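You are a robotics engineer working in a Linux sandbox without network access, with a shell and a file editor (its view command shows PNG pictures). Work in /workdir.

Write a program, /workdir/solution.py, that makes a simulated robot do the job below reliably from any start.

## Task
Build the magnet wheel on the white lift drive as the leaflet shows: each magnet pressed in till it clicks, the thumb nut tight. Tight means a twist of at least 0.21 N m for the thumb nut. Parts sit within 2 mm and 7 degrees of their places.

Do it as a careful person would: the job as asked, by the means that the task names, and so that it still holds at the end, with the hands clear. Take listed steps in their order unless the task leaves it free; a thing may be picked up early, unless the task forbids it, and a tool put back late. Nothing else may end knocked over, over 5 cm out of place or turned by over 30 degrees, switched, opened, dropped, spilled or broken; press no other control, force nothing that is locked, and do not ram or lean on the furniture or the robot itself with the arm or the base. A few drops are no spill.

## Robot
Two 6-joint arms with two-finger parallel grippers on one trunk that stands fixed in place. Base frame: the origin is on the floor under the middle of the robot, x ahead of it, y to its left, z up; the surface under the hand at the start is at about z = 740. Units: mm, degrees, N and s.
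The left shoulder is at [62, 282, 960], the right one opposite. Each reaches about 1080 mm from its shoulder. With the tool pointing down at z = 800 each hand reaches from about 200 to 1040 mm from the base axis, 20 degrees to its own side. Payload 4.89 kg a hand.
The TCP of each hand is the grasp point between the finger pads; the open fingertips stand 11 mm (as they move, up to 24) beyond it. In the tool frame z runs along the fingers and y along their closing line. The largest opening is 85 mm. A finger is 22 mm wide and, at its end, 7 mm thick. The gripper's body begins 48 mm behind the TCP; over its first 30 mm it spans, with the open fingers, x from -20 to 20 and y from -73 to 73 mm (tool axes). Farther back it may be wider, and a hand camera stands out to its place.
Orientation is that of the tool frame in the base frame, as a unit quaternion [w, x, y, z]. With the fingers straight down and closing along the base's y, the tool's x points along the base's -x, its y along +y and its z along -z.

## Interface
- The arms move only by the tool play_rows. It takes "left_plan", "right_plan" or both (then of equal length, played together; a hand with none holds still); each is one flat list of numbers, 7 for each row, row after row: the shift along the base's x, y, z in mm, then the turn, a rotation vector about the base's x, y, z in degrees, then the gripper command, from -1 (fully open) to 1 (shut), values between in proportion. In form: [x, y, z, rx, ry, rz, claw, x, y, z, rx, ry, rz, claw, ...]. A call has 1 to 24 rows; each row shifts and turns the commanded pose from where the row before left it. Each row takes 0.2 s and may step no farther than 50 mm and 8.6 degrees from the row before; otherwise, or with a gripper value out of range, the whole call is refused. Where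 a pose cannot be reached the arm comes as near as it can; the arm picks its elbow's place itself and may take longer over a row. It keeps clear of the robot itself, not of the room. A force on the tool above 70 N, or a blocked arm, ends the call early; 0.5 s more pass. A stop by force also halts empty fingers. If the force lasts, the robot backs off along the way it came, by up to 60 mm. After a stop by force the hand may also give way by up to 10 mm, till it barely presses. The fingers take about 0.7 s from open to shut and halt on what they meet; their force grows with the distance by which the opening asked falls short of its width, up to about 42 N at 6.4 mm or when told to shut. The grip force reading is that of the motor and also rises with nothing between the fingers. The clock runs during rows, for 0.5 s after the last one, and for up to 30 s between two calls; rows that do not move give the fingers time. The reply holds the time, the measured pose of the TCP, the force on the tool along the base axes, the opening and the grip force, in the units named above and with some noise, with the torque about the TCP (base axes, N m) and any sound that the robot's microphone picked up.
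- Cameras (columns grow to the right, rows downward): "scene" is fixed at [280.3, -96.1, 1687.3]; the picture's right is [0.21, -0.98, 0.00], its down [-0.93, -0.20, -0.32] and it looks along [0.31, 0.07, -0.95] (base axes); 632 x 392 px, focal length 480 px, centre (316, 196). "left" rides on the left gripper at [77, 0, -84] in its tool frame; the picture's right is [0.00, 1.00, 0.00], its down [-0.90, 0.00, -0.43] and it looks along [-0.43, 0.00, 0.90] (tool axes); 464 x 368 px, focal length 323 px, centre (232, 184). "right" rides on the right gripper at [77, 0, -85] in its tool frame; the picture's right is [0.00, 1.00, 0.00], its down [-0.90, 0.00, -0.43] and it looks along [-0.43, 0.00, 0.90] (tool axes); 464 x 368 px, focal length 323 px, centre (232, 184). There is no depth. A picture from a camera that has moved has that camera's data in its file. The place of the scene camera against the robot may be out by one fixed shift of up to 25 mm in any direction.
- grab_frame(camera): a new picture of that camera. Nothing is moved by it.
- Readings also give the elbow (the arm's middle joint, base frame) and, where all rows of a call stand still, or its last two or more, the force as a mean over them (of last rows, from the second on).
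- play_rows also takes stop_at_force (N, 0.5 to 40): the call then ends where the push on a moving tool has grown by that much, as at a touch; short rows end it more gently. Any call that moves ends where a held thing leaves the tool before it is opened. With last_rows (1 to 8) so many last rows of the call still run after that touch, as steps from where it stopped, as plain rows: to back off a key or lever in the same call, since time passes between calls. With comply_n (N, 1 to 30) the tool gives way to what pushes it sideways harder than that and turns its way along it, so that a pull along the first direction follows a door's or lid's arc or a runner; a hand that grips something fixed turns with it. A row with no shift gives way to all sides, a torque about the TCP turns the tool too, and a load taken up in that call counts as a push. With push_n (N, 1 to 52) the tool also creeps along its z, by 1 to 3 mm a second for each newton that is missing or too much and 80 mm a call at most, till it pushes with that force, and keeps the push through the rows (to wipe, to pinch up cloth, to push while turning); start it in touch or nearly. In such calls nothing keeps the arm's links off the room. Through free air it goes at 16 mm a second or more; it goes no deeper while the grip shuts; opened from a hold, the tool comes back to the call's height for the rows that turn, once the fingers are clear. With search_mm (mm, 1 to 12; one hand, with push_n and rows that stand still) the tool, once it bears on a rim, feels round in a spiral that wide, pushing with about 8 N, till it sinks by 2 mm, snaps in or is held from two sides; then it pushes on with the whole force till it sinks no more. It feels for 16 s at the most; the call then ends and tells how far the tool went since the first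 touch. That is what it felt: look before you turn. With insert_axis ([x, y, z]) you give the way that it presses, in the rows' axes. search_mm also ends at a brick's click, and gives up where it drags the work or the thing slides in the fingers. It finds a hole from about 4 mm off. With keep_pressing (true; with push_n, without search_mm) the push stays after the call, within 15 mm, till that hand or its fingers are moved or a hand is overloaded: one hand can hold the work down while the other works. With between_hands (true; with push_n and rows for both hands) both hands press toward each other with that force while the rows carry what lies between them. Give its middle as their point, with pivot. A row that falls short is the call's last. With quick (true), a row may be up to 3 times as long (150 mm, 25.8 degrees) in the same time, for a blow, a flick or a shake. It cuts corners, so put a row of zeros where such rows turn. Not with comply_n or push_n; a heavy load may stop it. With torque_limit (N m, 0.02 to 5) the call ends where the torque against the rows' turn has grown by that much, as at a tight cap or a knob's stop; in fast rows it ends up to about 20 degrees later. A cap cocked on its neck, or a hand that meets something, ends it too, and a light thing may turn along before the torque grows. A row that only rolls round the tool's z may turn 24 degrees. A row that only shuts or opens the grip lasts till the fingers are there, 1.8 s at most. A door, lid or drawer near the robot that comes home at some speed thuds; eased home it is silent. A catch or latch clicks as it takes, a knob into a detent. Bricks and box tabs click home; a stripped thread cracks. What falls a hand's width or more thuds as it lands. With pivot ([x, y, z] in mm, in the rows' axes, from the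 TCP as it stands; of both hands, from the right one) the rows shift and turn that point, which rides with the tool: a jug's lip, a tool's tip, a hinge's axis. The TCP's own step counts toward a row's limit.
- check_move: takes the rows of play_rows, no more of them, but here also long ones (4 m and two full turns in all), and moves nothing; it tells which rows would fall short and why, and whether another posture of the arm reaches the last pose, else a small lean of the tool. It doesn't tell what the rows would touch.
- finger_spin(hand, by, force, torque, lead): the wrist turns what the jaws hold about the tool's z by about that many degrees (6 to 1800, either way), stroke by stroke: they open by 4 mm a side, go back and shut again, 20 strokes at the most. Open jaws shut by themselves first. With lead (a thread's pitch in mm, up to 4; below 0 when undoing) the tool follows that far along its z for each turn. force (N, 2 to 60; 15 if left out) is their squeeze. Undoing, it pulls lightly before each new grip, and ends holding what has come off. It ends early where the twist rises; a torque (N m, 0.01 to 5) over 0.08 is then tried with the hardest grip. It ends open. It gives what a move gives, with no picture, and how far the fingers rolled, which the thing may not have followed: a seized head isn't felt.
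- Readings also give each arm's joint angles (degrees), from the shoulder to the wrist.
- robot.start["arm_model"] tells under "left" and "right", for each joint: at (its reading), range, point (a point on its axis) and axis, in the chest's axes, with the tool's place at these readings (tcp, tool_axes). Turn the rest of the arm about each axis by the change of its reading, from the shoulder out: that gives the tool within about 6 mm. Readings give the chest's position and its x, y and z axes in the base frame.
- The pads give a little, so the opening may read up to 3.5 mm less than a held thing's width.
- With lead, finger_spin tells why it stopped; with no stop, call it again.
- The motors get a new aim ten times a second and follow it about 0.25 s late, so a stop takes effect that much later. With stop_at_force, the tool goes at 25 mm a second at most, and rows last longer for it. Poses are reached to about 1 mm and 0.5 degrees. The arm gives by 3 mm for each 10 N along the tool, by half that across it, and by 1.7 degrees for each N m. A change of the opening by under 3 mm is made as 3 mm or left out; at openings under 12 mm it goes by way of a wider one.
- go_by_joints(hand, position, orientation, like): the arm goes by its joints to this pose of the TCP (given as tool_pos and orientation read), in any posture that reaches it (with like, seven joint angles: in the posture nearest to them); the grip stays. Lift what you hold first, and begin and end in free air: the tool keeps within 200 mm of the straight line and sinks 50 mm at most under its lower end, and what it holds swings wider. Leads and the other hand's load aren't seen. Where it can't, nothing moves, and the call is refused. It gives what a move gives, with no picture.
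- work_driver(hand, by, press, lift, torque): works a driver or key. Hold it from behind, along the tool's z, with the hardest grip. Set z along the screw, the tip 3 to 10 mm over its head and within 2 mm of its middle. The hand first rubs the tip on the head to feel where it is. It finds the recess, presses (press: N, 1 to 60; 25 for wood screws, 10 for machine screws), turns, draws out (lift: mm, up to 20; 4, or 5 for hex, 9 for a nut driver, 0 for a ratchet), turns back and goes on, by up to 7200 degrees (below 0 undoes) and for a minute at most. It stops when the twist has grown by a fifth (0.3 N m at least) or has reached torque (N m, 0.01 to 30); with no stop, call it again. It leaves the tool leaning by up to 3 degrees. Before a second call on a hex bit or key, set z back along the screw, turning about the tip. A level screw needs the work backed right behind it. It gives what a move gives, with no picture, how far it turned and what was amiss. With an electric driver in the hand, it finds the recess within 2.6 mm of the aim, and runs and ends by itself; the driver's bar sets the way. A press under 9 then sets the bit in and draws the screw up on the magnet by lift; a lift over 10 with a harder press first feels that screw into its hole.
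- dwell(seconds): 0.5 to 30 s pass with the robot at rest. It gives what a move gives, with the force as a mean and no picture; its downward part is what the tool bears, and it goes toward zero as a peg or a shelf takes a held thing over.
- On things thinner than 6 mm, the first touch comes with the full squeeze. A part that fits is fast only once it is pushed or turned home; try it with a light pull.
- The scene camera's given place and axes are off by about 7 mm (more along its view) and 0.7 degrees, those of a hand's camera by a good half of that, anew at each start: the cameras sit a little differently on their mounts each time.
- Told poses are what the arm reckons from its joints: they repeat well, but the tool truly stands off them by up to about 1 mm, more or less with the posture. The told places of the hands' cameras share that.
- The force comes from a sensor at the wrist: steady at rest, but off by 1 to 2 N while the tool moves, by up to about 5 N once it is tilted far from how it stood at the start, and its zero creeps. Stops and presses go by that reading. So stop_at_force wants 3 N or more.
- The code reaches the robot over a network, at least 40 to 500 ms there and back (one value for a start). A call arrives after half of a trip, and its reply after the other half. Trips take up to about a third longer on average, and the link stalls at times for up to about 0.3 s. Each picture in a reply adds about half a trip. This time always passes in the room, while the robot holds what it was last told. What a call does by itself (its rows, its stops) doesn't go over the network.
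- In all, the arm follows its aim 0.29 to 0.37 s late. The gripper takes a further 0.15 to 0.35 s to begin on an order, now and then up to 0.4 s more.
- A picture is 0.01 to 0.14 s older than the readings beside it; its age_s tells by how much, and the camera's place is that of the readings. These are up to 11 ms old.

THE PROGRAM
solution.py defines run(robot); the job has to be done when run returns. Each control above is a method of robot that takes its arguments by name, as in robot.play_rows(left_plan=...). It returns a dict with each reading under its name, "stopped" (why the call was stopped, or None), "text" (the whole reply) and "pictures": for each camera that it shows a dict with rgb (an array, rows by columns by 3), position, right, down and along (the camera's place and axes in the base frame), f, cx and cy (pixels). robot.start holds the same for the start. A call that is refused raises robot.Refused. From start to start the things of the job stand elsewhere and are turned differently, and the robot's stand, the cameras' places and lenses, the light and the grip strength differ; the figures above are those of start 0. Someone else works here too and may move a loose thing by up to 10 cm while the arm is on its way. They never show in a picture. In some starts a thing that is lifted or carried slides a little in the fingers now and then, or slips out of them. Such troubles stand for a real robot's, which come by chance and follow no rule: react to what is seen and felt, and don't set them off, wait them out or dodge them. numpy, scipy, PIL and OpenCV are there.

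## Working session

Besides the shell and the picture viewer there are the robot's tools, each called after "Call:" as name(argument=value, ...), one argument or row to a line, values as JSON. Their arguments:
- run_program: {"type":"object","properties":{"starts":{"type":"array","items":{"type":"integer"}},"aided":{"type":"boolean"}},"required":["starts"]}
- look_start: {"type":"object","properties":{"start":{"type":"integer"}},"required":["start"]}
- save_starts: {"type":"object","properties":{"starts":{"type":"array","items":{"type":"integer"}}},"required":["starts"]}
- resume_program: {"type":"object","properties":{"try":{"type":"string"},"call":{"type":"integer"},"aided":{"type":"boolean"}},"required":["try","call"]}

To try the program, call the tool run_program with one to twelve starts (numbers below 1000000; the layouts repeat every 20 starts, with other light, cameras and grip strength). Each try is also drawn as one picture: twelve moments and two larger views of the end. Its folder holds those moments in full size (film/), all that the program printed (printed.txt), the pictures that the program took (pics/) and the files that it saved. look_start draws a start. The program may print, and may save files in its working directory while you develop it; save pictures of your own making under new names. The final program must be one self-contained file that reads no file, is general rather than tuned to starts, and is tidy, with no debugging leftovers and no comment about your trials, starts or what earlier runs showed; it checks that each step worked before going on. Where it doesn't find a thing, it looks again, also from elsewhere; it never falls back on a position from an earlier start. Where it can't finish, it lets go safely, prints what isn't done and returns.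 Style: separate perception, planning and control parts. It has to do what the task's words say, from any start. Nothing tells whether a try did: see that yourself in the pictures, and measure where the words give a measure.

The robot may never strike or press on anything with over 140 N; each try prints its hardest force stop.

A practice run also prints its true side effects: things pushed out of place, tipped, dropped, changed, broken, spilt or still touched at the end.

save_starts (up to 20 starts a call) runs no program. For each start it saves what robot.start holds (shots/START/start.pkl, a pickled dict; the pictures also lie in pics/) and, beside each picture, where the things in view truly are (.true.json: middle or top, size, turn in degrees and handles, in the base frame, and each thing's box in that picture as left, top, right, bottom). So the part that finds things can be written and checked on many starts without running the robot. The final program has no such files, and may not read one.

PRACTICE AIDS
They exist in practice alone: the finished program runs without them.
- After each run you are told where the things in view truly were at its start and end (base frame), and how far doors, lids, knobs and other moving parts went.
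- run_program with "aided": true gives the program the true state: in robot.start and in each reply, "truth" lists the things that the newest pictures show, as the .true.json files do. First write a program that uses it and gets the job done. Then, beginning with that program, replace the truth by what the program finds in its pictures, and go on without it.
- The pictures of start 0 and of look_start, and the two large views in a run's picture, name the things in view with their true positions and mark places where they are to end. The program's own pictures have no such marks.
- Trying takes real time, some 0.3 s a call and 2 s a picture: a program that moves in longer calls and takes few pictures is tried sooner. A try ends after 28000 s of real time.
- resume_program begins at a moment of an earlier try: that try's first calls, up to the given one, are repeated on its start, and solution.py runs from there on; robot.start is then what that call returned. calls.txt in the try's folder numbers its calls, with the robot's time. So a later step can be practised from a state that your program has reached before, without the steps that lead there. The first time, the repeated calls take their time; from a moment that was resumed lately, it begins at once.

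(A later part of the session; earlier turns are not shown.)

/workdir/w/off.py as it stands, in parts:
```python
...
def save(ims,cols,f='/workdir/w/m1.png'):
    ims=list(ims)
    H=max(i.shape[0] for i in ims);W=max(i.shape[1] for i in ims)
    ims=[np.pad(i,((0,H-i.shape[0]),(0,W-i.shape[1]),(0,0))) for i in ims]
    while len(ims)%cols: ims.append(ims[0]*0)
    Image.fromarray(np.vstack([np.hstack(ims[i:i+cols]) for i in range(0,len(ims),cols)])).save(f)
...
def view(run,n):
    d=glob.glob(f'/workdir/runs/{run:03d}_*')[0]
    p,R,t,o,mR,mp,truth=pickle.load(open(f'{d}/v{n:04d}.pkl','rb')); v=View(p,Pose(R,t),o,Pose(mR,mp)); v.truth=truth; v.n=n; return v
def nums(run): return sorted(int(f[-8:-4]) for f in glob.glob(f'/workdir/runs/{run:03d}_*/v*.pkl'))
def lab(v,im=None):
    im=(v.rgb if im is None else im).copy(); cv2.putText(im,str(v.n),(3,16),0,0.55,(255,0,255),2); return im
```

```bash
cd /workdir; cat src/b_perception.py
```

```text
# ======================================================================================
# Perception
# ======================================================================================

def told_pose(picture):
    axes = np.column_stack([picture["right"], picture["down"], picture["along"]])
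    return Pose(Rotation.from_matrix(axes).as_matrix(), picture["position"])


class View:
    """A hand camera's picture, with the camera's pose and the hand that is in its way."""

    def __init__(self, picture, tool, opening, mount):
        self.rgb = np.ascontiguousarray(picture["rgb"])
        self.smooth = cv2.GaussianBlur(self.rgb.astype(np.float32), (0, 0), 0.6)
        self.told = told_pose(picture)
        self.camera = self.told @ mount
        self.focal = picture["f"]
        self.centre = np.array([picture["cx"], picture["cy"]]) - 0.5
        self.tool = tool
        self.opening = opening

    def pixels(self, points):
        """Where points given in the camera's axes show."""
        return points[..., :2] / np.maximum(points[..., 2:], 1.0) * self.focal + self.centre

    def project(self, points):
        return self.pixels(self.camera.inverse().apply(points))

    def on_plane(self, pixels, z):
        """The points at height z that show at these pixels."""
        flat = (np.asarray(pixels, float) - self.centre) / self.focal
        rays = np.column_stack([flat, np.ones(len(flat))]) @ self.camera.R.T
        return self.camera.p + rays * (z - self.camera.p[2]) / np.minimum(rays[:, 2:], -0.3)

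    def in_frame(self, pixels, margin=0.0):
        rows, columns = self.rgb.shape[:2]
        return np.all((pixels >= margin) & (pixels <= np.array([columns, rows]) - 1 - margin), axis=-1)

    def behind_fingers(self, points):
        """Which points the fingers hide: their lines of sight cross a pad, a finger or a knuckle."""
        half, tip = self.opening / 2, fingertip_reach(self.opening)
        boxes = (((-12, half - 0.8, tip - 39), (12, half + 8.5, tip + 1)),
                 ((-9, half + 6, tip - 45), (9, half + 16, tip - 5)),
                 ((-21, half - 1.5, tip - 80), (21, half + 45, tip - 36)))
        to_tool = self.tool.inverse()
        eye, ends = to_tool.apply(self.camera.p), to_tool.apply(points)
        hidden = np.zeros(len(points), bool)
        for side in ((1, 1, 1), (1, -1, 1)):
            rays = (ends - eye) * side + 1e-9
            for low, high in boxes:
                a, b = (low - eye * side) / rays, (high - eye * side) / rays
                hidden |= np.minimum(a, b).max(axis=1) < np.minimum(np.maximum(a, b).min(axis=1), 1.0)
        return hidden

    def sample(self, image, pixels, interpolation=cv2.INTER_LINEAR):
        return cv2.remap(image, pixels.astype(np.float32), None, interpolation)

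    def share(self, points, colour):
        """The share of the points in sight that have a colour; None if too few are in sight."""
        pixels = self.project(points)
        seen = self.in_frame(pixels) & ~self.behind_fingers(points)
        if seen.mean() < 0.4:
            return None
        return float(has_colour(self.sample(self.smooth, pixels[seen][None]), colour).mean())


def has_colour(image, colour):
    return colour(*cv2.split(cv2.cvtColor(image.astype(np.float32) / 255, cv2.COLOR_RGB2HSV)))


def find_edges(view, camera, outline, reach):
    """Looks across each sample of a placed outline for the picture's edge, up to reach pixels off.

    Gives the edge points, their normals, which samples should show and which were found. An edge
    whose wall shows as a thin strip is left out, since the strip's two borders would be confused.
    """
    to_camera = camera.inverse()
    points = to_camera.apply(outline[:, :3])
    pixels = view.pixels(points)
    along = view.pixels(points + 0.1 * outline[:, 3:6] @ to_camera.R.T) - pixels
    outward = np.column_stack([-along[:, 1], along[:, 0]]) / (np.linalg.norm(along, axis=1)[:, None] + 1e-9)
    foot = view.pixels(points - outline[:, 6:] * to_camera.R[:, 2])
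    strip = np.sum((foot - pixels) * outward, axis=1)
    due = ((strip < 0.3) | (strip > reach + 2)) & view.in_frame(pixels, reach + 2)
    due &= ~view.behind_fingers(outline[:, :3])

    steps = np.arange(-reach - 1, reach + 1.01, 0.5)
    profile = view.sample(view.smooth, pixels[:, None] + steps[:, None] * outward[:, None], cv2.INTER_CUBIC)
    slope = np.linalg.norm(profile[:, 2:] - profile[:, :-2], axis=2)
    before, middle, after = slope[:, :-2], slope[:, 1:-1], slope[:, 2:]
    steps = steps[2:-2]
    merit = middle * np.exp(-0.5 * (steps / reach) ** 2) * ((middle >= before) & (middle >= after))
    best = np.arange(len(outline)), merit.argmax(axis=1)
    curvature = np.minimum(before[best] - 2 * middle[best] + after[best], -1e-6)
    offset = steps[best[1]] + np.clip(0.25 * (before[best] - after[best]) / curvature, -0.5, 0.5)
    return pixels + offset[:, None] * outward, outward, due, due & (merit[best] > 5.0)


def fit_edges(views, outline, model, spread, reaches):
    """Adjusts a model's parameters till the outline lies on the pictures' edges.

    model(x, view) gives the poses of the camera and of the outline; spread tells how far each
    parameter may be from zero. Gives the parameters and the share of the outline that is matched.
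    """
    spread = np.array(spread, float)
    x = np.zeros(len(spread))
    free = np.flatnonzero(spread)
    for reach in reaches:
        sightings = []
        for view in views:
            camera, pose = model(x, view)
            sightings.append(find_edges(view, camera, placed(outline, pose), reach))

        def misses(values):
            parts = []
            for view, (edge, outward, _, found) in zip(views, sightings):
                camera, pose = model(values, view)
                pixels = view.pixels((camera.inverse() @ pose).apply(outline[found, :3]))
                parts.append(np.sum((pixels - edge[found]) * outward[found], axis=1))
            return np.concatenate(parts)

        miss = misses(x)
        if len(miss) < 8:
            return x, 0.0
        slopes = np.column_stack([(misses(x + 0.01 * np.eye(len(x))[k]) - miss) / 0.01 for k in free])
        step, scale = np.zeros(len(free)), max(0.3, reach / 4 - 0.2)
        for _ in range(8):
            weight = 1 / (scale ** 2 + (miss + slopes @ step) ** 2) / 4
            normal = slopes.T @ (weight[:, None] * slopes) + np.diag(spread[free] ** -2)
            step = np.linalg.solve(normal, -slopes.T @ (weight * miss) - x[free] / spread[free] ** 2)
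        x[free] += step
    due = sum(int(sighting[2].sum()) for sighting in sightings)
    matched = np.sum(np.abs(miss + slopes @ step) < 0.75)
    return x, float(matched / max(due, 0.25 * len(outline) * len(views)))


@dataclass
class Sighting:
    pose: Pose
    support: float              # the share of the outline that the picture bears out


def refine(views, shape, guess, rise=0.0, lean=0.0, reaches=(4, 3, 2, 2)):
    """Fits a shape's pose near a guess; its height may change by about rise, its tilt by lean."""
    spread = (3, 3, rise, lean, lean, 8 if shape.period else 0)
    x, support = fit_edges(views, shape.outline, lambda x, view: (view.camera, guess.nudged(x)), spread, reaches)
    return Sighting(guess.nudged(x), support)


def candidates(view, shape, z, near=None, radius=30.0, yaws=None, limit=12):
    """Rough level poses at height z where a shape's edges and colour show, the best first."""
    size = float(np.abs(shape.outline[:, :2]).max()) * 1.05
    if near is None:
        rows, columns = view.rgb.shape[:2]
        corners = view.on_plane([(0, 0), (columns, 0), (0, rows), (columns, rows)], z)[:, :2]
        low, high = corners.min(axis=0), corners.max(axis=0)
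    else:
        low, high = near[:2] - radius - size, near[:2] + radius + size
    step = max(0.5, 1.15 * (view.camera.p[2] - z) / view.focal)
    xs, ys = np.meshgrid(np.arange(low[0], high[0], step), np.arange(low[1], high[1], step))
    pixels = view.project(np.dstack([xs, ys, np.full_like(xs, z)]))
    flat = view.sample(view.smooth, pixels)
    seen = view.in_frame(pixels, 3)
    tone = cv2.GaussianBlur(np.sqrt(flat), (0, 0), 0.8)
    gx, gy = np.gradient(tone, axis=1), np.gradient(tone, axis=0)
    strength = np.sum(gx * gx + gy * gy, axis=2) + 0.04
    layers = [np.sum(gx * gx - gy * gy, axis=2) / strength, np.sum(2 * gx * gy, axis=2) / strength,
              has_colour(flat, shape.colour)]
    layers = [(layer * seen).astype(np.float32) for layer in layers]

    half = math.ceil(1.2 * size / step) + 1

    def mean_over(layer, points, weights):
        kernel = np.zeros((2 * half + 1, 2 * half + 1), np.float32)
        cells = np.rint(points[:, :2] / step).astype(int) + half
        np.add.at(kernel, (cells[:, 1], cells[:, 0]), weights / len(points))
        return cv2.filter2D(layer, -1, kernel, borderType=cv2.BORDER_CONSTANT)

    if yaws is None or not shape.period:
        yaws = np.arange(0, shape.period or 1, 5.0)
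    best, best_yaw = np.zeros(xs.shape), np.zeros(xs.shape)
    for yaw in yaws:
        turn = Pose.level((0, 0, 0), yaw)
        outline = placed(shape.outline, turn)
        doubled = 2 * np.arctan2(outline[:, 3], -outline[:, 4])
        edges = mean_over(layers[0], outline, np.cos(doubled)) + mean_over(layers[1], outline, np.sin(doubled))
        score = edges * np.clip(mean_over(layers[2], turn.apply(shape.face), 1.0) / 0.7, 0, 1)
        best_yaw[score > best] = yaw
        best = np.maximum(best, score)
    if near is not None:
        best[np.hypot(xs - near[0], ys - near[1]) > radius] = 0
    poses = []
    while len(poses) < limit and best.max() > 0.3:
        peak = np.unravel_index(best.argmax(), best.shape)
        poses.append(Pose.level((xs[peak], ys[peak], z), best_yaw[peak]))
        best[np.hypot(xs - xs[peak], ys - ys[peak]) < 5] = 0
    return poses


def detect(view, shape, z, rise=0.0, enough=0.55, **options):
    """All parts of a shape that show with their top at about height z, the clearest first."""
    fits = [refine([view], shape, guess, rise) for guess in candidates(view, shape, z, **options)]
    found = []
    for fit in sorted(fits, key=lambda fit: -fit.support):
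        if fit.support >= enough and all(gap(fit.pose, other.pose) > 12 for other in found):
            found.append(fit)
    return found


def find_ring(view, near=None):
    """The drive's ring as a camera sees it whose place may be off by a centimetre; or None."""
    heights = TABLE_Z + RING_HEIGHT + np.arange(-15, 16, 3)
    fits = [fit for z in heights for fit in detect(view, RING, z, rise=5, near=near, radius=120, limit=1)]
    return max(fits, key=lambda fit: fit.support, default=None)


def calibrate(views, rings, ring_z):
    """From views of the drive at several turns: how the camera sits, and where the spindle is.

    The ring's height is taken as known; it ties the camera to the fingertips.
    """
    equations = np.vstack([np.column_stack([view.told.R, -np.eye(3)[:, :2]]) for view in views])
    rough = np.linalg.lstsq(equations, np.concatenate([up(ring_z) - ring.p for ring in rings]), rcond=None)[0]
    mount, spindle = Pose(p=rough[:3]), Pose(p=(*rough[3:], ring_z))
    x, support = fit_edges(views, np.vstack([RING.outline, SPINDLE]),
                           lambda x, view: (view.told @ mount.nudged(x), spindle.shifted((x[6], x[7], 0))),
                           (5, 5, 5, 0.6, 0.6, 0.6, 5, 5), (6, 4, 3, 2, 2))
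    return mount.nudged(x), Sighting(spindle.shifted((x[6], x[7], 0)), support)


def drive_heading(views, spindle):
    """The drive's turn, from the edges of its housing. The flats of the hex are square to its x."""
    def fit(yaw, reaches):
        x, support = fit_edges(views, HOUSING,
                               lambda x, view: (view.camera, Pose.level(spindle.p, yaw + x[0])), (5,), reaches)
        return Sighting(Pose.level(spindle.p, yaw + x[0]), support)

    rough = max((fit(yaw, (4,)) for yaw in range(0, 360, 3)), key=lambda sighting: sighting.support)
    return fit(rough.pose.yaw, (4, 3, 2))
```

```bash
cd /workdir; cat src/c_control.py src/dev.py; cat src/x2.py; cat w/off.py
```

```text
# ======================================================================================
# Control
# ======================================================================================

class Hand:
    """One arm with its gripper and camera. Rows are steps, so it keeps count of the pose asked for."""

    ROW_MM, ROW_DEGREES, ROWS = 40.0, 8.2, 24
    WRIST_RANGE = 170.0

    def __init__(self, robot, side):
        self.robot, self.side = robot, side
        self.reading = robot.start
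        self.aim = self.pose
        self.claw = -1.0
        self.mount = Pose()         # the camera's true place against its told one
        self.tool_in_camera = told_pose(robot.start["pictures"][side]).inverse() @ self.pose
        model = robot.start["arm_model"][side]
        self.base = np.array(model["point"][0][:2])
        sideways = np.array(model["axis"][1][:2])
        self.side_offset = float((np.array(model["tcp"][:2]) - self.base) @ sideways)

    @property
    def pose(self):
        w, x, y, z = self.reading[self.side + "_orientation"]
        return Pose(Rotation.from_quat((x, y, z, w)).as_matrix(), self.reading[self.side + "_tool_pos"])

    @property
    def opening(self):
        return self.reading[self.side + "_gripper_width"]

    @property
    def force(self):
        return np.array(self.reading[self.side + "_wrist_force"])

    def heading(self, pose):
        """Where the arm points when the hand is at a pose."""
        dx, dy = pose.p[:2] - self.base
        return math.degrees(math.atan2(dy, dx) - math.asin(self.side_offset / math.hypot(dx, dy)))

    def wrist(self, pose):
        """How far the wrist is turned from the middle of its range at a pose."""
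        return wrap(pose.yaw - self.heading(pose))

    def can_turn_to(self, pose):
        return abs(self.wrist(pose)) < self.WRIST_RANGE

    def look(self):
        picture = self.robot.grab_frame(camera=self.side)["pictures"][self.side]
        return View(picture, told_pose(picture) @ self.tool_in_camera, self.opening, self.mount)

    def play(self, steps, **options):
        """Plays steps (shift and turn) with the grip as it is set. Tells whether all of them ran."""
        for first in range(0, len(steps), self.ROWS):
            chunk = steps[first:first + self.ROWS]
            plan = [float(value) for step in chunk for value in (*step, self.claw)]
            self.reading = self.robot.play_rows(**{self.side + "_plan": plan}, **options)
            for step in chunk:
                self.aim = Pose(rotation(step[3:]) @ self.aim.R, self.aim.p + step[:3])
            self.take_stock()
            if self.reading["stopped"]:
                self.aim = self.aim.at_height(self.pose.p[2])
                return False
        return True

    def take_stock(self):
        """Keeps the count of the asked pose true to the pose that is read."""
        pose = self.pose
        shift, turn = pose.p - self.aim.p, rotation_vector(pose.R @ self.aim.R.T)
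        shift *= np.where(np.abs(shift) > 1.5, 1.0, 0.25)
        turn *= np.where(np.abs(turn) > 1.0, 1.0, 0.25)
        self.aim = Pose(rotation(turn) @ self.aim.R, self.aim.p + shift)

    def steps_to(self, start, end, row_mm):
        """Steps along the straight line, with the wrist going round the way that its range allows."""
        swing = self.wrist(end) - self.wrist(start) + self.heading(end) - self.heading(start)
        rest = rotation_vector(rotation(up(-swing)) @ end.R @ start.R.T)
        count = max(1, math.ceil(np.linalg.norm(end.p - start.p) / row_mm),
                    math.ceil((abs(swing) + np.linalg.norm(rest)) / self.ROW_DEGREES))
        turns = [rotation(up(swing * k / count)) @ rotation(rest * k / count) for k in range(count + 1)]
        return [np.array([*(end.p - start.p) / count, *rotation_vector(b @ a.T)]) for a, b in zip(turns, turns[1:])]

    def go(self, *poses, row_mm=ROW_MM, rest=0, **options):
        """Goes through poses, then stands still for some rows. Tells whether it got there unstopped."""
        steps = []
        for start, end in zip((self.aim, *poses), poses):
            steps += self.steps_to(start, end, row_mm)
        return self.play(steps + [np.zeros(6)] * rest, **options)

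    def travel(self, end, height, rest=1):
        """Goes to a pose by way of a height."""
        here = self.aim
        height = max(height, min(here.p[2], end.p[2]))
        over = (here.at_height(max(height, here.p[2])), end.at_height(max(height, end.p[2])))
        poses = over[0 if here.p[2] < height - 2 else 1:2 if end.p[2] < height - 2 else 1]
        return self.go(*poses, end, rest=rest)

    def lower(self, z, force, row_mm=2.0):
        """Goes straight down to a height or till it is pushed back. Tells whether it touched."""
        return not self.go(self.aim.at_height(z), row_mm=row_mm, stop_at_force=force)

    def set_opening(self, width):
        self.claw = float(np.clip(1 - 2 * width / 85, -1, 1))
        self.play([np.zeros(6)] * 2)

    def push(self, force, rows=5, **options):
        """Pushes along the fingers with a force; gives the reply's words."""
        self.play([np.zeros(6)] * rows, push_n=force, **options)
        return self.reading["text"]




# ---------------------------------------------------------------- dev harness
import pickle as _pickle
np.set_printoptions(precision=2, suppress=True, linewidth=220)
def ps(p): return f'({p.p[0]:.2f},{p.p[1]:.2f},{p.p[2]:.2f}|{p.yaw:.2f} t{p.tilt:.1f})'
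class _Spy:
    def __init__(s, robot):
        s._r = robot; s.start = robot.start; s.Refused = robot.Refused; s.n = 0; s.truth = robot.start.get('truth')
        s._log = open('log.txt', 'w')
    def __getattr__(s, name):
        f = getattr(s._r, name)
        def call(**k):
            rep = f(**k); s.n += 1
            if rep.get('truth'): s.truth = rep['truth']
            h = k.get('hand') or k.get('camera') or ('left' if 'left_plan' in k else 'right')
            s.rep = rep
            if name == 'grab_frame': print(f'#{s.n} grab {h}', file=s._log, flush=True)
            if name in ('grab_frame', 'check_move'): return rep
            o = {a: b for a, b in k.items() if not a.endswith('_plan') and a not in ('hand', 'camera')}
            n = len(k.get(h + '_plan', ())) // 7
            w, x, y, z = rep[h + '_orientation']; R = Rotation.from_quat((x, y, z, w)).as_matrix()
            extra = [t for t in rep['text'].split('\n') if not t.startswith(('left_', 'right_', 'chest', 'time_s', 'left joints', 'right joints', 'pictures', 'truth'))]
            print(f"#{s.n} {rep['time_s']} {name[:4]} {h[0]} n{n} {o or ''} {rep[h+'_tool_pos']} y{Pose(R).yaw:.1f} t{Pose(R).tilt:.1f} F{rep[h+'_wrist_force']} M{rep[h+'_moment']} w{rep[h+'_gripper_width']} g{rep[h+'_gripper_force']} {' | '.join(extra).replace('the force on the tool changed by as much as was asked; the commanded pose now lies on the row' + chr(39) + 's line, as far along as the tool got', 'TOUCH')}", file=s._log, flush=True)
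            return rep
        return call
_look = Hand.look
def _spy_look(self):
    v = _look(self)
    _pickle.dump((self.robot.rep['pictures'][self.side], v.tool.R, v.tool.p, v.opening, self.mount.R, self.mount.p, self.robot.rep.get('truth')), open(f'v{self.robot.n:04d}.pkl', 'wb'))
    return v
Hand.look = _spy_look
_SPY = []
def note(*a):
    print(*a, file=_SPY[0]._log, flush=True)
_run = run
def run(robot):
    _SPY.append(_Spy(robot))
    _run(_SPY[0])
CAMERA=np.array([77,0,-84.]); ALONG=np.array([-0.43,0,0.903])
def look_pose(target,dist,yaw):
    p=hand_pose(target,yaw); return p.shifted(-p.R@(ALONG*dist+CAMERA))
def calib(h,rough):
    h.set_opening(0)
    h.travel(look_pose(rough,200,0),900); v=h.look(); r=find_ring(v,rough); c=r.pose.at_height(773.7)
    h.go(hand_pose(c.p+[-38,0,23.5+5]).at_height(860),hand_pose(c.p+[-38,0,23.5+5])); h.lower(785,4,1)
    z=h.pose.p[2]-23.5-PLATE_Z; note('ringz',z)
    c=c.at_height(z); h.go(h.aim.at_height(860)); h.set_opening(85)
    V=[]
    for yaw,d,off in ((0,200,(0,45,0)),(100,150,(0,0,0)),(0,140,(0,-25,0)),(-100,150,(0,0,0)),(-50,210,(-40,0,0))):
        h.go(look_pose(c.p+off,d,yaw),rest=2); V.append(h.look())
    rings=[find_ring(v,c.p).pose for v in V]
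    h.mount,s=calibrate(V,rings,z)
    for v in V: v.camera=v.told@h.mount
    d=drive_heading(V,s.pose); note('mount',h.mount.p,rotation_vector(h.mount.R),s.support,ps(d.pose),d.support)
    return d.pose
def pick(h,sh,rough,turn):
    h.set_opening(sh.width+14)
    def gp(p,dz): return (Pose.level(p.p,p.yaw+turn if sh.period else 0).shifted(p.R@[sh.grip_x,0,0])@FINGERS_DOWN).shifted(up(fingertip_reach(sh.width)-sh.bite+dz))
    h.travel(gp(rough,35),860); v=h.look()
    f=detect(v,sh,rough.p[2],rise=0.5,near=rough.p,radius=12,yaws=rough.yaw+np.arange(-15,16,5))[0]; note('found',ps(f.pose),f.support)
    h.go(gp(f.pose,14)); h.go(gp(f.pose,0),row_mm=4,stop_at_force=6)
    h.set_opening(0); g=h.pose.inverse()@f.pose
    h.go(h.aim.shifted(up(25)),rest=1)
    return held(h,h.look(),sh,g)
def held(h,v,sh,g):
    f=refine([v],sh,v.tool@g,0.5,1); g2=v.tool.inverse()@f.pose; note('held',ps(FINGERS_DOWN@g2),f.support,'was',ps(FINGERS_DOWN@g))
    return g2

def trial(h,sh,g,locate,entry,offs,at=(0,0,0),force=6,hover=12,last=True):
    at=Pose(p=at)
    home=locate(None)
    for i,o in enumerate(offs):
        h.go((home@g.inverse()).shifted(up(entry+hover)),row_mm=6,rest=1)
        v=h.look(); g=held(h,v,sh,g); home=locate(v)
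        t=home.nudged(np.array([o[0],o[1],0,0,0,0],float))@g.inverse()
        h.go(t.shifted(up(entry+5)),t.shifted(up(entry+2)),rest=1)
        E=lambda: (home@at).inverse()@h.pose@g@at
        e=E(); touched=h.lower(t.p[2]-2,force,1); e2=E()
        note('TRIAL',o,'before',ps(e),'after',ps(e2),touched,h.force)
        if e2.p[2]>entry-3:
            txt=h.push(10,3,search_mm=2); note('  search',ps(E()),[x for x in txt.split('\n') if not x.startswith(('left','right','chest','time'))])
    return g,home
def run(robot):
    L,R=Hand(robot,'left'),Hand(robot,'right')
    dl=calib(L,np.array([576,21,774.])); L.travel(hand_pose((550,350,950)),900)
    dr=calib(R,np.array([576,21,774.]))
    g=pick(R,HUB,Pose.level((664,-174,759),7+30),-30)
    home=Pose.level(dr.p+up(FLANGE_Z+15),dr.yaw-60)
    R.travel((home@g.inverse()).shifted(up(45)),860); v=R.look(); g=held(R,v,HUB,g)
    t=home@g.inverse(); R.go(t.shifted(up(18))); R.lower(t.p[2]-2,8,1); note('end',ps(home.inverse()@R.pose@g))
    R.set_opening(62); R.go(R.aim.shifted(up(45)),rest=1)
    R.travel(hand_pose((550,-350,950)),900)
    g=pick(L,ARM,Pose.level((602.5,228,756),95),0)
    hub=[Pose.level(dl.p+up(FLANGE_Z+15),dl.yaw)]
    def loc(v):
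        if v: hub[0]=refine([v],HUB,hub[0].at_height(dl.p[2]+11.8),0.3).pose; note('hub',ps(dl.inverse()@hub[0]))
        return hub[0]@Pose(p=(68,0,0))
    L.travel((loc(None)@g.inverse()).shifted(up(36)),860)
    g,home=trial(L,ARM,g,loc,12,[(0,0),(0,.8),(0,-.8),(-.7,0),(.8,0),(0,1.4),(0,-1.4),(-1.2,0),(1.5,0),(0,0),(-.4,.4),(.4,-.4),(0,0)],(-48,0,-12))
    L.set_opening(24); L.go(L.aim.shifted(up(30)),rest=1); v=L.look(); f=refine([v],ARM,home,1,1); note('arm',ps(home.inverse()@f.pose),f.support)
    L.travel(hand_pose((550,350,950)),900)
    g=pick(R,MAGNET,Pose.level((587,-236,759)),0)
    arm=[Pose.level(home.p+dr.p-dl.p,home.yaw)]
    def loc(v):
        if v: f=refine([v],ARM,arm[0].at_height(dr.p[2]+11.8),0.3); arm[0]=f.pose; note('arm',ps(arm[0]),f.support)
        return Pose.level(arm[0].p+up(6),arm[0].yaw)
    R.travel((loc(None)@g.inverse()).shifted(up(36)),860)
    g,home=trial(R,MAGNET,g,loc,9,[(0,0),(0,.8),(0,-.8),(-.8,0),(.8,0),(0,1.5),(-1.5,0),(1.5,0),(0,0)],hover=18,force=3.5)
    R.set_opening(22); R.go(R.aim.shifted(up(15)),rest=1); R.look(); R.set_opening(0)
    R.lower(home.p[2]+20,4,1); note('top',R.pose.p[2]-23.5-arm[0].p[2])
    for f in (6,10,14,18,22,26,30,36):
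        txt=R.push(f,6); note('push',f,R.pose.p[2]-23.5-arm[0].p[2],R.force,[x for x in txt.split('\n') if not x.startswith(('left','right','chest','time'))])
    R.go(R.aim.shifted(up(30)),rest=1); R.look()
    g=pick(R,DISC,Pose.level((654,-251,754)),0)
    loc=lambda v: Pose.level(dr.p+up(21.8),0)
    R.travel((loc(None)@g.inverse()).shifted(up(36)),860)
    g,home=trial(R,DISC,g,loc,19.3,[(0,0),(0,1),(-1,0),(1.6,0),(0,0)])
    R.set_opening(56); R.go(R.aim.shifted(up(30)),rest=1); R.look()
    g=pick(R,NUT,Pose.level((645,-318,758)),0)
    home=Pose.level(dr.p+up(35.8),0)
    R.travel((home@g.inverse()).shifted(up(25)),860); g=held(R,R.look(),NUT,g); t=home@g.inverse()
    R.go(t.shifted(up(15)),t.shifted(up(12))); R.lower(t.p[2],5,1); note('nut on',ps(home.inverse()@R.pose@g)); R.look()
    for k in range(4):
        R.reading=robot.finger_spin(hand='right',by=1080,force=15,torque=0.3,lead=1.25); R.take_stock()
        v=R.look(); f=refine([v],NUT,home.at_height((R.pose@g).p[2]),1,1); note('spin',ps(home.inverse()@R.pose@g),'seen',ps(home.inverse()@f.pose),f.support)
    R.go(R.aim.shifted(up(50)))
import sys,pickle,glob,time,json
exec(open('/workdir/src/a_geometry.py').read()+open('/workdir/src/b_perception.py').read())
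from PIL import Image
np.set_printoptions(precision=2,suppress=True,linewidth=200)
def toolpose(l,h):
    q=l[h+'_orientation']; return Pose(Rotation.from_quat([*q[1:],q[0]]).as_matrix(),l[h+'_tool_pos'])
def oldview(f,h,mount=Pose()):
    p,l,_=pickle.load(open(f,'rb')); return View(p,toolpose(l,h),l[h+'_gripper_width'],mount)
def draw(v,items,sc=2,crop=None):
    im=cv2.resize(v.rgb,None,fx=sc,fy=sc,interpolation=cv2.INTER_CUBIC)
    for o,pose in items:
        o=placed(o,pose); e,n,due,found=find_edges(v,v.camera,o,2); uv=v.project(o[:,:3])
        good=found&(np.linalg.norm(e-uv,axis=1)<.75)
        for u,d,g in zip((uv+.5)*sc-.5,due,good):
            cv2.circle(im,(int(u[0]*16),int(u[1]*16)),12,(255,0,255) if g else (255,255,0) if d else (0,200,255),-1,cv2.LINE_AA,4)
    if crop: im=im[crop[1]*sc:crop[3]*sc,crop[0]*sc:crop[2]*sc]
    return im
def save(ims,cols,f='/workdir/w/m1.png'):
    ims=list(ims)
    H=max(i.shape[0] for i in ims);W=max(i.shape[1] for i in ims)
    ims=[np.pad(i,((0,H-i.shape[0]),(0,W-i.shape[1]),(0,0))) for i in ims]
    while len(ims)%cols: ims.append(ims[0]*0)
    Image.fromarray(np.vstack([np.hstack(ims[i:i+cols]) for i in range(0,len(ims),cols)])).save(f)
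def ps(p): return f'({p.p[0]:.2f},{p.p[1]:.2f},{p.p[2]:.2f}|{p.yaw:.2f} t{p.tilt:.1f})'
def view(run,n):
    d=glob.glob(f'/workdir/runs/{run:03d}_*')[0]
    p,R,t,o,mR,mp,truth=pickle.load(open(f'{d}/v{n:04d}.pkl','rb')); v=View(p,Pose(R,t),o,Pose(mR,mp)); v.truth=truth; v.n=n; return v
def nums(run): return sorted(int(f[-8:-4]) for f in glob.glob(f'/workdir/runs/{run:03d}_*/v*.pkl'))
def lab(v,im=None):
    im=(v.rgb if im is None else im).copy(); cv2.putText(im,str(v.n),(3,16),0,0.55,(255,0,255),2); return im
```

```bash
cd /workdir; ls runs/009_start0 runs/009_start0/film | head -120; tail -75 runs/009_start0/log.txt | cut -c1-330
```

```text
runs/009_start0:
calls.txt
film
film.png
log.txt
pics
printed.txt
solution.py
v0003.pkl
v0009.pkl
v0011.pkl
v0013.pkl
v0015.pkl
v0017.pkl
v0021.pkl
v0027.pkl
v0029.pkl
v0031.pkl
v0033.pkl
v0035.pkl
v0038.pkl
v0043.pkl
v0045.pkl
v0053.pkl
v0058.pkl
v0061.pkl
v0065.pkl
v0070.pkl
v0074.pkl
v0079.pkl
v0084.pkl
v0089.pkl
v0094.pkl
v0099.pkl
v0104.pkl
v0108.pkl
v0113.pkl
v0117.pkl
v0122.pkl
v0126.pkl
v0131.pkl
v0134.pkl
v0138.pkl
v0142.pkl
v0147.pkl
v0152.pkl
v0157.pkl
v0162.pkl
v0167.pkl
v0171.pkl
v0176.pkl
v0188.pkl
v0191.pkl
v0196.pkl
v0199.pkl
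v0204.pkl
v0209.pkl
v0214.pkl
v0219.pkl
v0225.pkl
v0228.pkl
v0233.pkl
v0235.pkl
v0238.pkl
v0240.pkl
v0242.pkl
v0244.pkl
v0246.pkl

runs/009_start0/film:
00_0s.png
01_27s.png
02_55s.png
03_93s.png
04_118s.png
05_162s.png
06_192s.png
07_252s.png
08_320s.png
09_421s.png
10_496s.png
11_608s.png
held (0.60,-0.43,-15.11|0.11 t0.4) 0.922077922077922 was (0.21,0.01,-15.03|0.11 t0.2)
#197 449.2 play r n12  [568.8, 19.6, 846.3] y-0.1 t0.4 F[-0.1, -0.1, -0.2] M[0.01, -0.04, 0.01] w42.0 g41.3 
#198 450.2 play r n2  [569.0, 19.6, 842.0] y-0.1 t0.4 F[-0.1, 0.5, -0.4] M[-0.08, -0.02, 0.02] w42.0 g41.8 
#199 grab right
held (0.43,-0.41,-15.24|0.12 t0.5) 0.9315068493150684 was (0.60,-0.43,-15.11|0.11 t0.4)
#200 451.6 play r n3  [569.4, 18.7, 832.6] y-0.1 t0.7 F[-0.3, 0.1, -0.6] M[-0.02, -0.08, 0.01] w42.0 g41.8 
#201 453.5 play r n24 {'stop_at_force': 6} [569.1, 18.7, 829.6] y-0.1 t0.7 F[-0.3, 0.4, 0.0] M[-0.04, -0.06, 0.02] w42.0 g41.4 stopped in row 6 (right hand): TOUCH
TRIAL (0, 0) before (-0.10,-0.30,21.96|0.00 t0.2) after (-0.40,-0.30,18.96|0.00 t0.2) True [-0.3  0.4  0. ]
#202 470.8 play r n3 {'push_n': 10, 'search_mm': 2} [567.6, 17.1, 829.5] y-0.9 t0.6 F[1.9, -0.3, 7.4] M[-0.13, -0.13, 0.02] w42.0 g41.8 the right tool went since the first touch: [-1.6, -1.5, -0.1]
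  search (-1.84,-1.97,18.86|-0.80 t0.2) ['the right tool went since the first touch: [-1.6, -1.5, -0.1]']
#203 472.3 play r n4  [568.1, 19.7, 838.6] y0.1 t0.6 F[-0.3, 0.1, -0.9] M[-0.02, -0.07, 0.0] w42.0 g41.1 
#204 grab right
held (0.59,-0.40,-15.34|0.12 t0.5) 0.9452054794520548 was (0.43,-0.41,-15.24|0.12 t0.5)
#205 473.7 play r n3  [568.0, 20.2, 832.2] y0.1 t0.4 F[-0.4, 0.3, -0.3] M[-0.05, -0.08, 0.01] w42.0 g41.9 
#206 475.6 play r n24 {'stop_at_force': 6} [568.0, 20.5, 829.8] y0.1 t0.4 F[-0.2, 0.7, -0.1] M[-0.11, -0.05, 0.01] w42.0 g41.3 stopped in row 6 (right hand): TOUCH
TRIAL (0, 1) before (-1.46,1.12,21.45|0.23 t0.2) after (-1.46,1.42,19.05|0.23 t0.2) True [-0.2  0.7 -0.1]
#207 492.9 play r n3 {'push_n': 10, 'search_mm': 2} [566.3, 18.9, 829.6] y-1.0 t0.4 F[0.7, -1.4, 5.9] M[-0.12, -0.07, 0.01] w42.0 g41.8 the right tool went since the first touch: [-1.7, -1.4, 0.0]
  search (-3.17,-0.20,18.85|-0.91 t0.2) ['the right tool went since the first touch: [-1.7, -1.4, 0.0]']
#208 494.4 play r n4  [567.9, 18.3, 838.7] y0.6 t0.4 F[-0.3, 0.5, -1.0] M[-0.07, -0.06, 0.0] w42.0 g41.8 
#209 grab right
held (0.60,-0.40,-15.39|0.12 t0.6) 0.9452054794520548 was (0.59,-0.40,-15.34|0.12 t0.5)
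#210 495.8 play r n3  [568.5, 18.5, 831.8] y0.6 t0.9 F[-0.6, 0.4, -0.5] M[-0.06, -0.11, 0.01] w42.0 g41.8 
#211 497.7 play r n24 {'stop_at_force': 6} [568.3, 18.5, 829.8] y0.6 t0.9 F[-0.5, 0.3, 0.0] M[-0.04, -0.07, 0.0] w42.0 g40.9 stopped in row 7 (right hand): TOUCH
TRIAL (-1, 0) before (-0.83,-0.43,21.01|0.69 t0.4) after (-1.03,-0.43,19.01|0.69 t0.4) True [-0.5  0.3  0. ]
#212 515.0 play r n3 {'push_n': 10, 'search_mm': 2} [566.9, 17.1, 829.6] y-0.6 t0.8 F[2.3, 0.2, 7.9] M[-0.18, -0.08, 0.02] w42.0 g41.9 the right tool went since the first touch: [-1.7, -1.4, 0.0]
  search (-2.38,-1.90,18.81|-0.46 t0.3) ['the right tool went since the first touch: [-1.7, -1.4, 0.0]']
#213 516.5 play r n4  [566.9, 19.4, 838.6] y0.8 t0.5 F[-0.4, 0.2, -1.0] M[-0.03, -0.07, -0.01] w42.0 g41.6 
#214 grab right
held (0.63,-0.41,-15.40|0.12 t0.5) 0.9863013698630136 was (0.60,-0.40,-15.39|0.12 t0.6)
#215 517.9 play r n3  [570.7, 18.9, 832.8] y0.3 t0.6 F[-0.2, 0.3, -0.6] M[-0.04, -0.05, 0.02] w42.0 g41.7 
#216 519.9 play r n24 {'stop_at_force': 6} [570.6, 18.8, 829.8] y0.3 t0.5 F[0.0, 0.3, -0.3] M[-0.05, -0.03, 0.01] w42.0 g40.8 stopped in row 7 (right hand): TOUCH
TRIAL (1.6, 0) before (1.30,-0.12,21.99|0.46 t0.3) after (1.20,-0.26,18.99|0.46 t0.3) True [ 0.   0.3 -0.3]
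#217 537.2 play r n3 {'push_n': 10, 'search_mm': 2} [569.4, 17.7, 829.7] y-0.7 t0.7 F[2.1, -0.8, 7.3] M[-0.13, -0.06, 0.03] w42.0 g41.2 the right tool went since the first touch: [-1.4, -1.5, 0.0]
  search (0.12,-1.34,18.90|-0.57 t0.2) ['the right tool went since the first touch: [-1.4, -1.5, 0.0]']
#218 538.7 play r n4  [567.4, 18.2, 838.6] y0.3 t0.6 F[-0.5, 0.3, -1.0] M[-0.03, -0.09, -0.01] w42.0 g41.6 
#219 grab right
held (0.67,-0.41,-15.43|0.12 t0.6) 0.9041095890410958 was (0.63,-0.41,-15.40|0.12 t0.5)
#220 540.1 play r n3  [569.4, 18.7, 832.4] y0.3 t0.6 F[-0.2, 0.0, -0.3] M[0.01, -0.05, 0.01] w42.0 g41.2 
#221 542.0 play r n24 {'stop_at_force': 6} [569.3, 18.8, 829.7] y0.3 t0.6 F[-0.2, 0.5, -0.4] M[-0.05, -0.02, 0.0] w42.0 g41.6 stopped in row 7 (right hand): TOUCH
TRIAL (0, 0) before (0.14,-0.32,21.57|0.46 t0.1) after (0.04,-0.22,18.87|0.46 t0.1) True [-0.2  0.5 -0.4]
#222 559.3 play r n3 {'push_n': 10, 'search_mm': 2} [567.8, 17.2, 829.8] y-0.8 t0.6 F[1.1, -1.8, 8.3] M[-0.07, -0.11, 0.02] w42.0 g41.8 the right tool went since the first touch: [-1.4, -1.6, 0.0]
  search (-1.44,-1.87,18.97|-0.69 t0.1) ['the right tool went since the first touch: [-1.4, -1.6, 0.0]']
#223 561.2 play r n2  [567.6, 17.2, 829.8] y-0.8 t0.6 F[-0.2, -0.1, -0.3] M[0.01, -0.04, -0.01] w55.9 g0.1 
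#224 562.3 play r n2  [566.3, 17.8, 855.8] y0.2 t0.6 F[-0.4, 0.2, -0.9] M[-0.03, -0.08, -0.01] w55.9 g0.0 
#225 grab right
#226 563.9 play r n2  [566.3, 17.7, 855.8] y0.2 t0.6 F[-0.2, 0.2, -0.9] M[-0.03, -0.06, -0.01] w43.9 g0.1 
#227 567.2 play r n13  [645.0, -318.5, 805.9] y0.3 t0.1 F[-0.4, 0.2, -0.4] M[-0.02, -0.08, 0.01] w43.9 g0.0 
#228 grab right
found (644.88,-318.63,758.09|-0.00 t0.0) 0.8205128205128205
#229 568.2 play r n1  [644.9, -318.3, 785.0] y0.3 t0.1 F[-0.2, 0.4, -0.3] M[-0.08, -0.05, 0.01] w43.9 g0.0 
#230 569.7 play r n4 {'stop_at_force': 6} [645.2, -318.9, 771.1] y0.3 t0.1 F[-0.2, 0.1, -0.5] M[-0.02, -0.07, 0.0] w43.9 g0.0 
#231 571.2 play r n2  [645.1, -318.8, 771.1] y0.3 t0.1 F[-0.1, 0.3, -0.6] M[-0.05, -0.04, 0.0] w29.5 g41.9 
#232 572.3 play r n2  [644.6, -318.6, 795.9] y0.3 t0.1 F[-0.6, 0.5, -1.2] M[-0.09, -0.1, -0.02] w29.5 g42.3 
#233 grab right
held (-0.07,-0.43,-12.76|-0.35 t1.0) 0.8831168831168831 was (-0.22,0.15,-13.01|-0.34 t0.1)
#234 575.7 play r n13  [570.1, 18.9, 847.3] y0.2 t1.0 F[-0.4, 0.3, -0.4] M[-0.04, -0.06, 0.02] w29.5 g41.8 
#235 grab right
held (-0.16,-0.38,-12.63|-0.35 t1.2) 0.8181818181818182 was (-0.07,-0.43,-12.76|-0.35 t1.0)
#236 576.9 play r n2  [570.9, 19.0, 834.8] y0.2 t1.0 F[-0.2, 0.5, -0.8] M[-0.08, -0.06, 0.01] w29.5 g41.4 
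#237 578.5 play r n13 {'stop_at_force': 5} [570.6, 19.1, 832.0] y0.2 t1.0 F[-0.5, 0.4, 0.0] M[-0.04, -0.12, 0.01] w29.5 g41.9 stopped in row 5 (right hand): TOUCH
nut on (0.25,0.02,9.97|-0.11 t0.3)
#238 grab right
#239 599.8 fing r n0 {'by': 1080, 'force': 15, 'torque': 0.3, 'lead': 1.25} [570.9, 19.0, 828.7] y60.0 t1.0 F[-0.4, 0.1, -0.4] M[-0.01, -0.09, 0.01] w0.0 g34.1 fingers rolled: 120.0 | strokes: 2 | stopped: the grip shut on nothing
#240 grab right
spin (0.97,0.02,6.66|59.65 t1.2) seen (-0.43,-0.04,6.66|-0.00 t0.0) 0.14285714285714285
#241 602.2 fing r n0 {'by': 1080, 'force': 15, 'torque': 0.3, 'lead': 1.25} [570.9, 19.0, 828.7] y60.0 t1.0 F[-0.5, 0.2, -0.3] M[-0.02, -0.1, 0.0] w0.0 g34.0 fingers rolled: 0.0 | strokes: 0 | stopped: the jaws are shut, and hold nothing
#242 grab right
spin (0.97,0.02,6.66|59.65 t1.2) seen (-0.89,-0.11,6.66|-0.00 t0.0) 0.19047619047619047
#243 604.5 fing r n0 {'by': 1080, 'force': 15, 'torque': 0.3, 'lead': 1.25} [570.9, 19.0, 828.7] y60.0 t1.0 F[-0.4, 0.0, -0.4] M[0.0, -0.09, 0.01] w0.0 g34.0 fingers rolled: 0.0 | strokes: 0 | stopped: the jaws are shut, and hold nothing
#244 grab right
spin (0.97,0.02,6.66|59.65 t1.2) seen (-0.43,0.01,6.67|-0.00 t0.0) 0.23809523809523808
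#245 606.8 fing r n0 {'by': 1080, 'force': 15, 'torque': 0.3, 'lead': 1.25} [570.9, 19.0, 828.7] y60.0 t1.0 F[-0.6, 0.2, -0.4] M[-0.03, -0.11, 0.01] w0.0 g34.3 fingers rolled: 0.0 | strokes: 0 | stopped: the jaws are shut, and hold nothing
#246 grab right
spin (0.97,0.02,6.66|59.65 t1.2) seen (-0.31,-0.00,6.64|0.00 t0.0) 0.23809523809523808
#247 608.0 play r n2  [571.0, 18.9, 879.2] y60.0 t0.9 F[-0.5, 0.3, -0.7] M[-0.03, -0.11, 0.0] w0.0 g33.9 
```

```bash
cd /workdir/w; cat > t4.py <<'E'
from off import *
n=nums(9); print(n)
save([lab(view(9,k)) for k in n[-20:]],5)
im=Image.open('m1.png'); im.resize((im.width*4//5,im.height*4//5)).save('m1.png')
E
python3 t4.py
```

```text
[3, 9, 11, 13, 15, 17, 21, 27, 29, 31, 33, 35, 38, 43, 45, 53, 58, 61, 65, 70, 74, 79, 84, 89, 94, 99, 104, 108, 113, 117, 122, 126, 131, 134, 138, 142, 147, 152, 157, 162, 167, 171, 176, 188, 191, 196, 199, 204, 209, 214, 219, 225, 228, 233, 235, 238, 240, 242, 244, 246]
```

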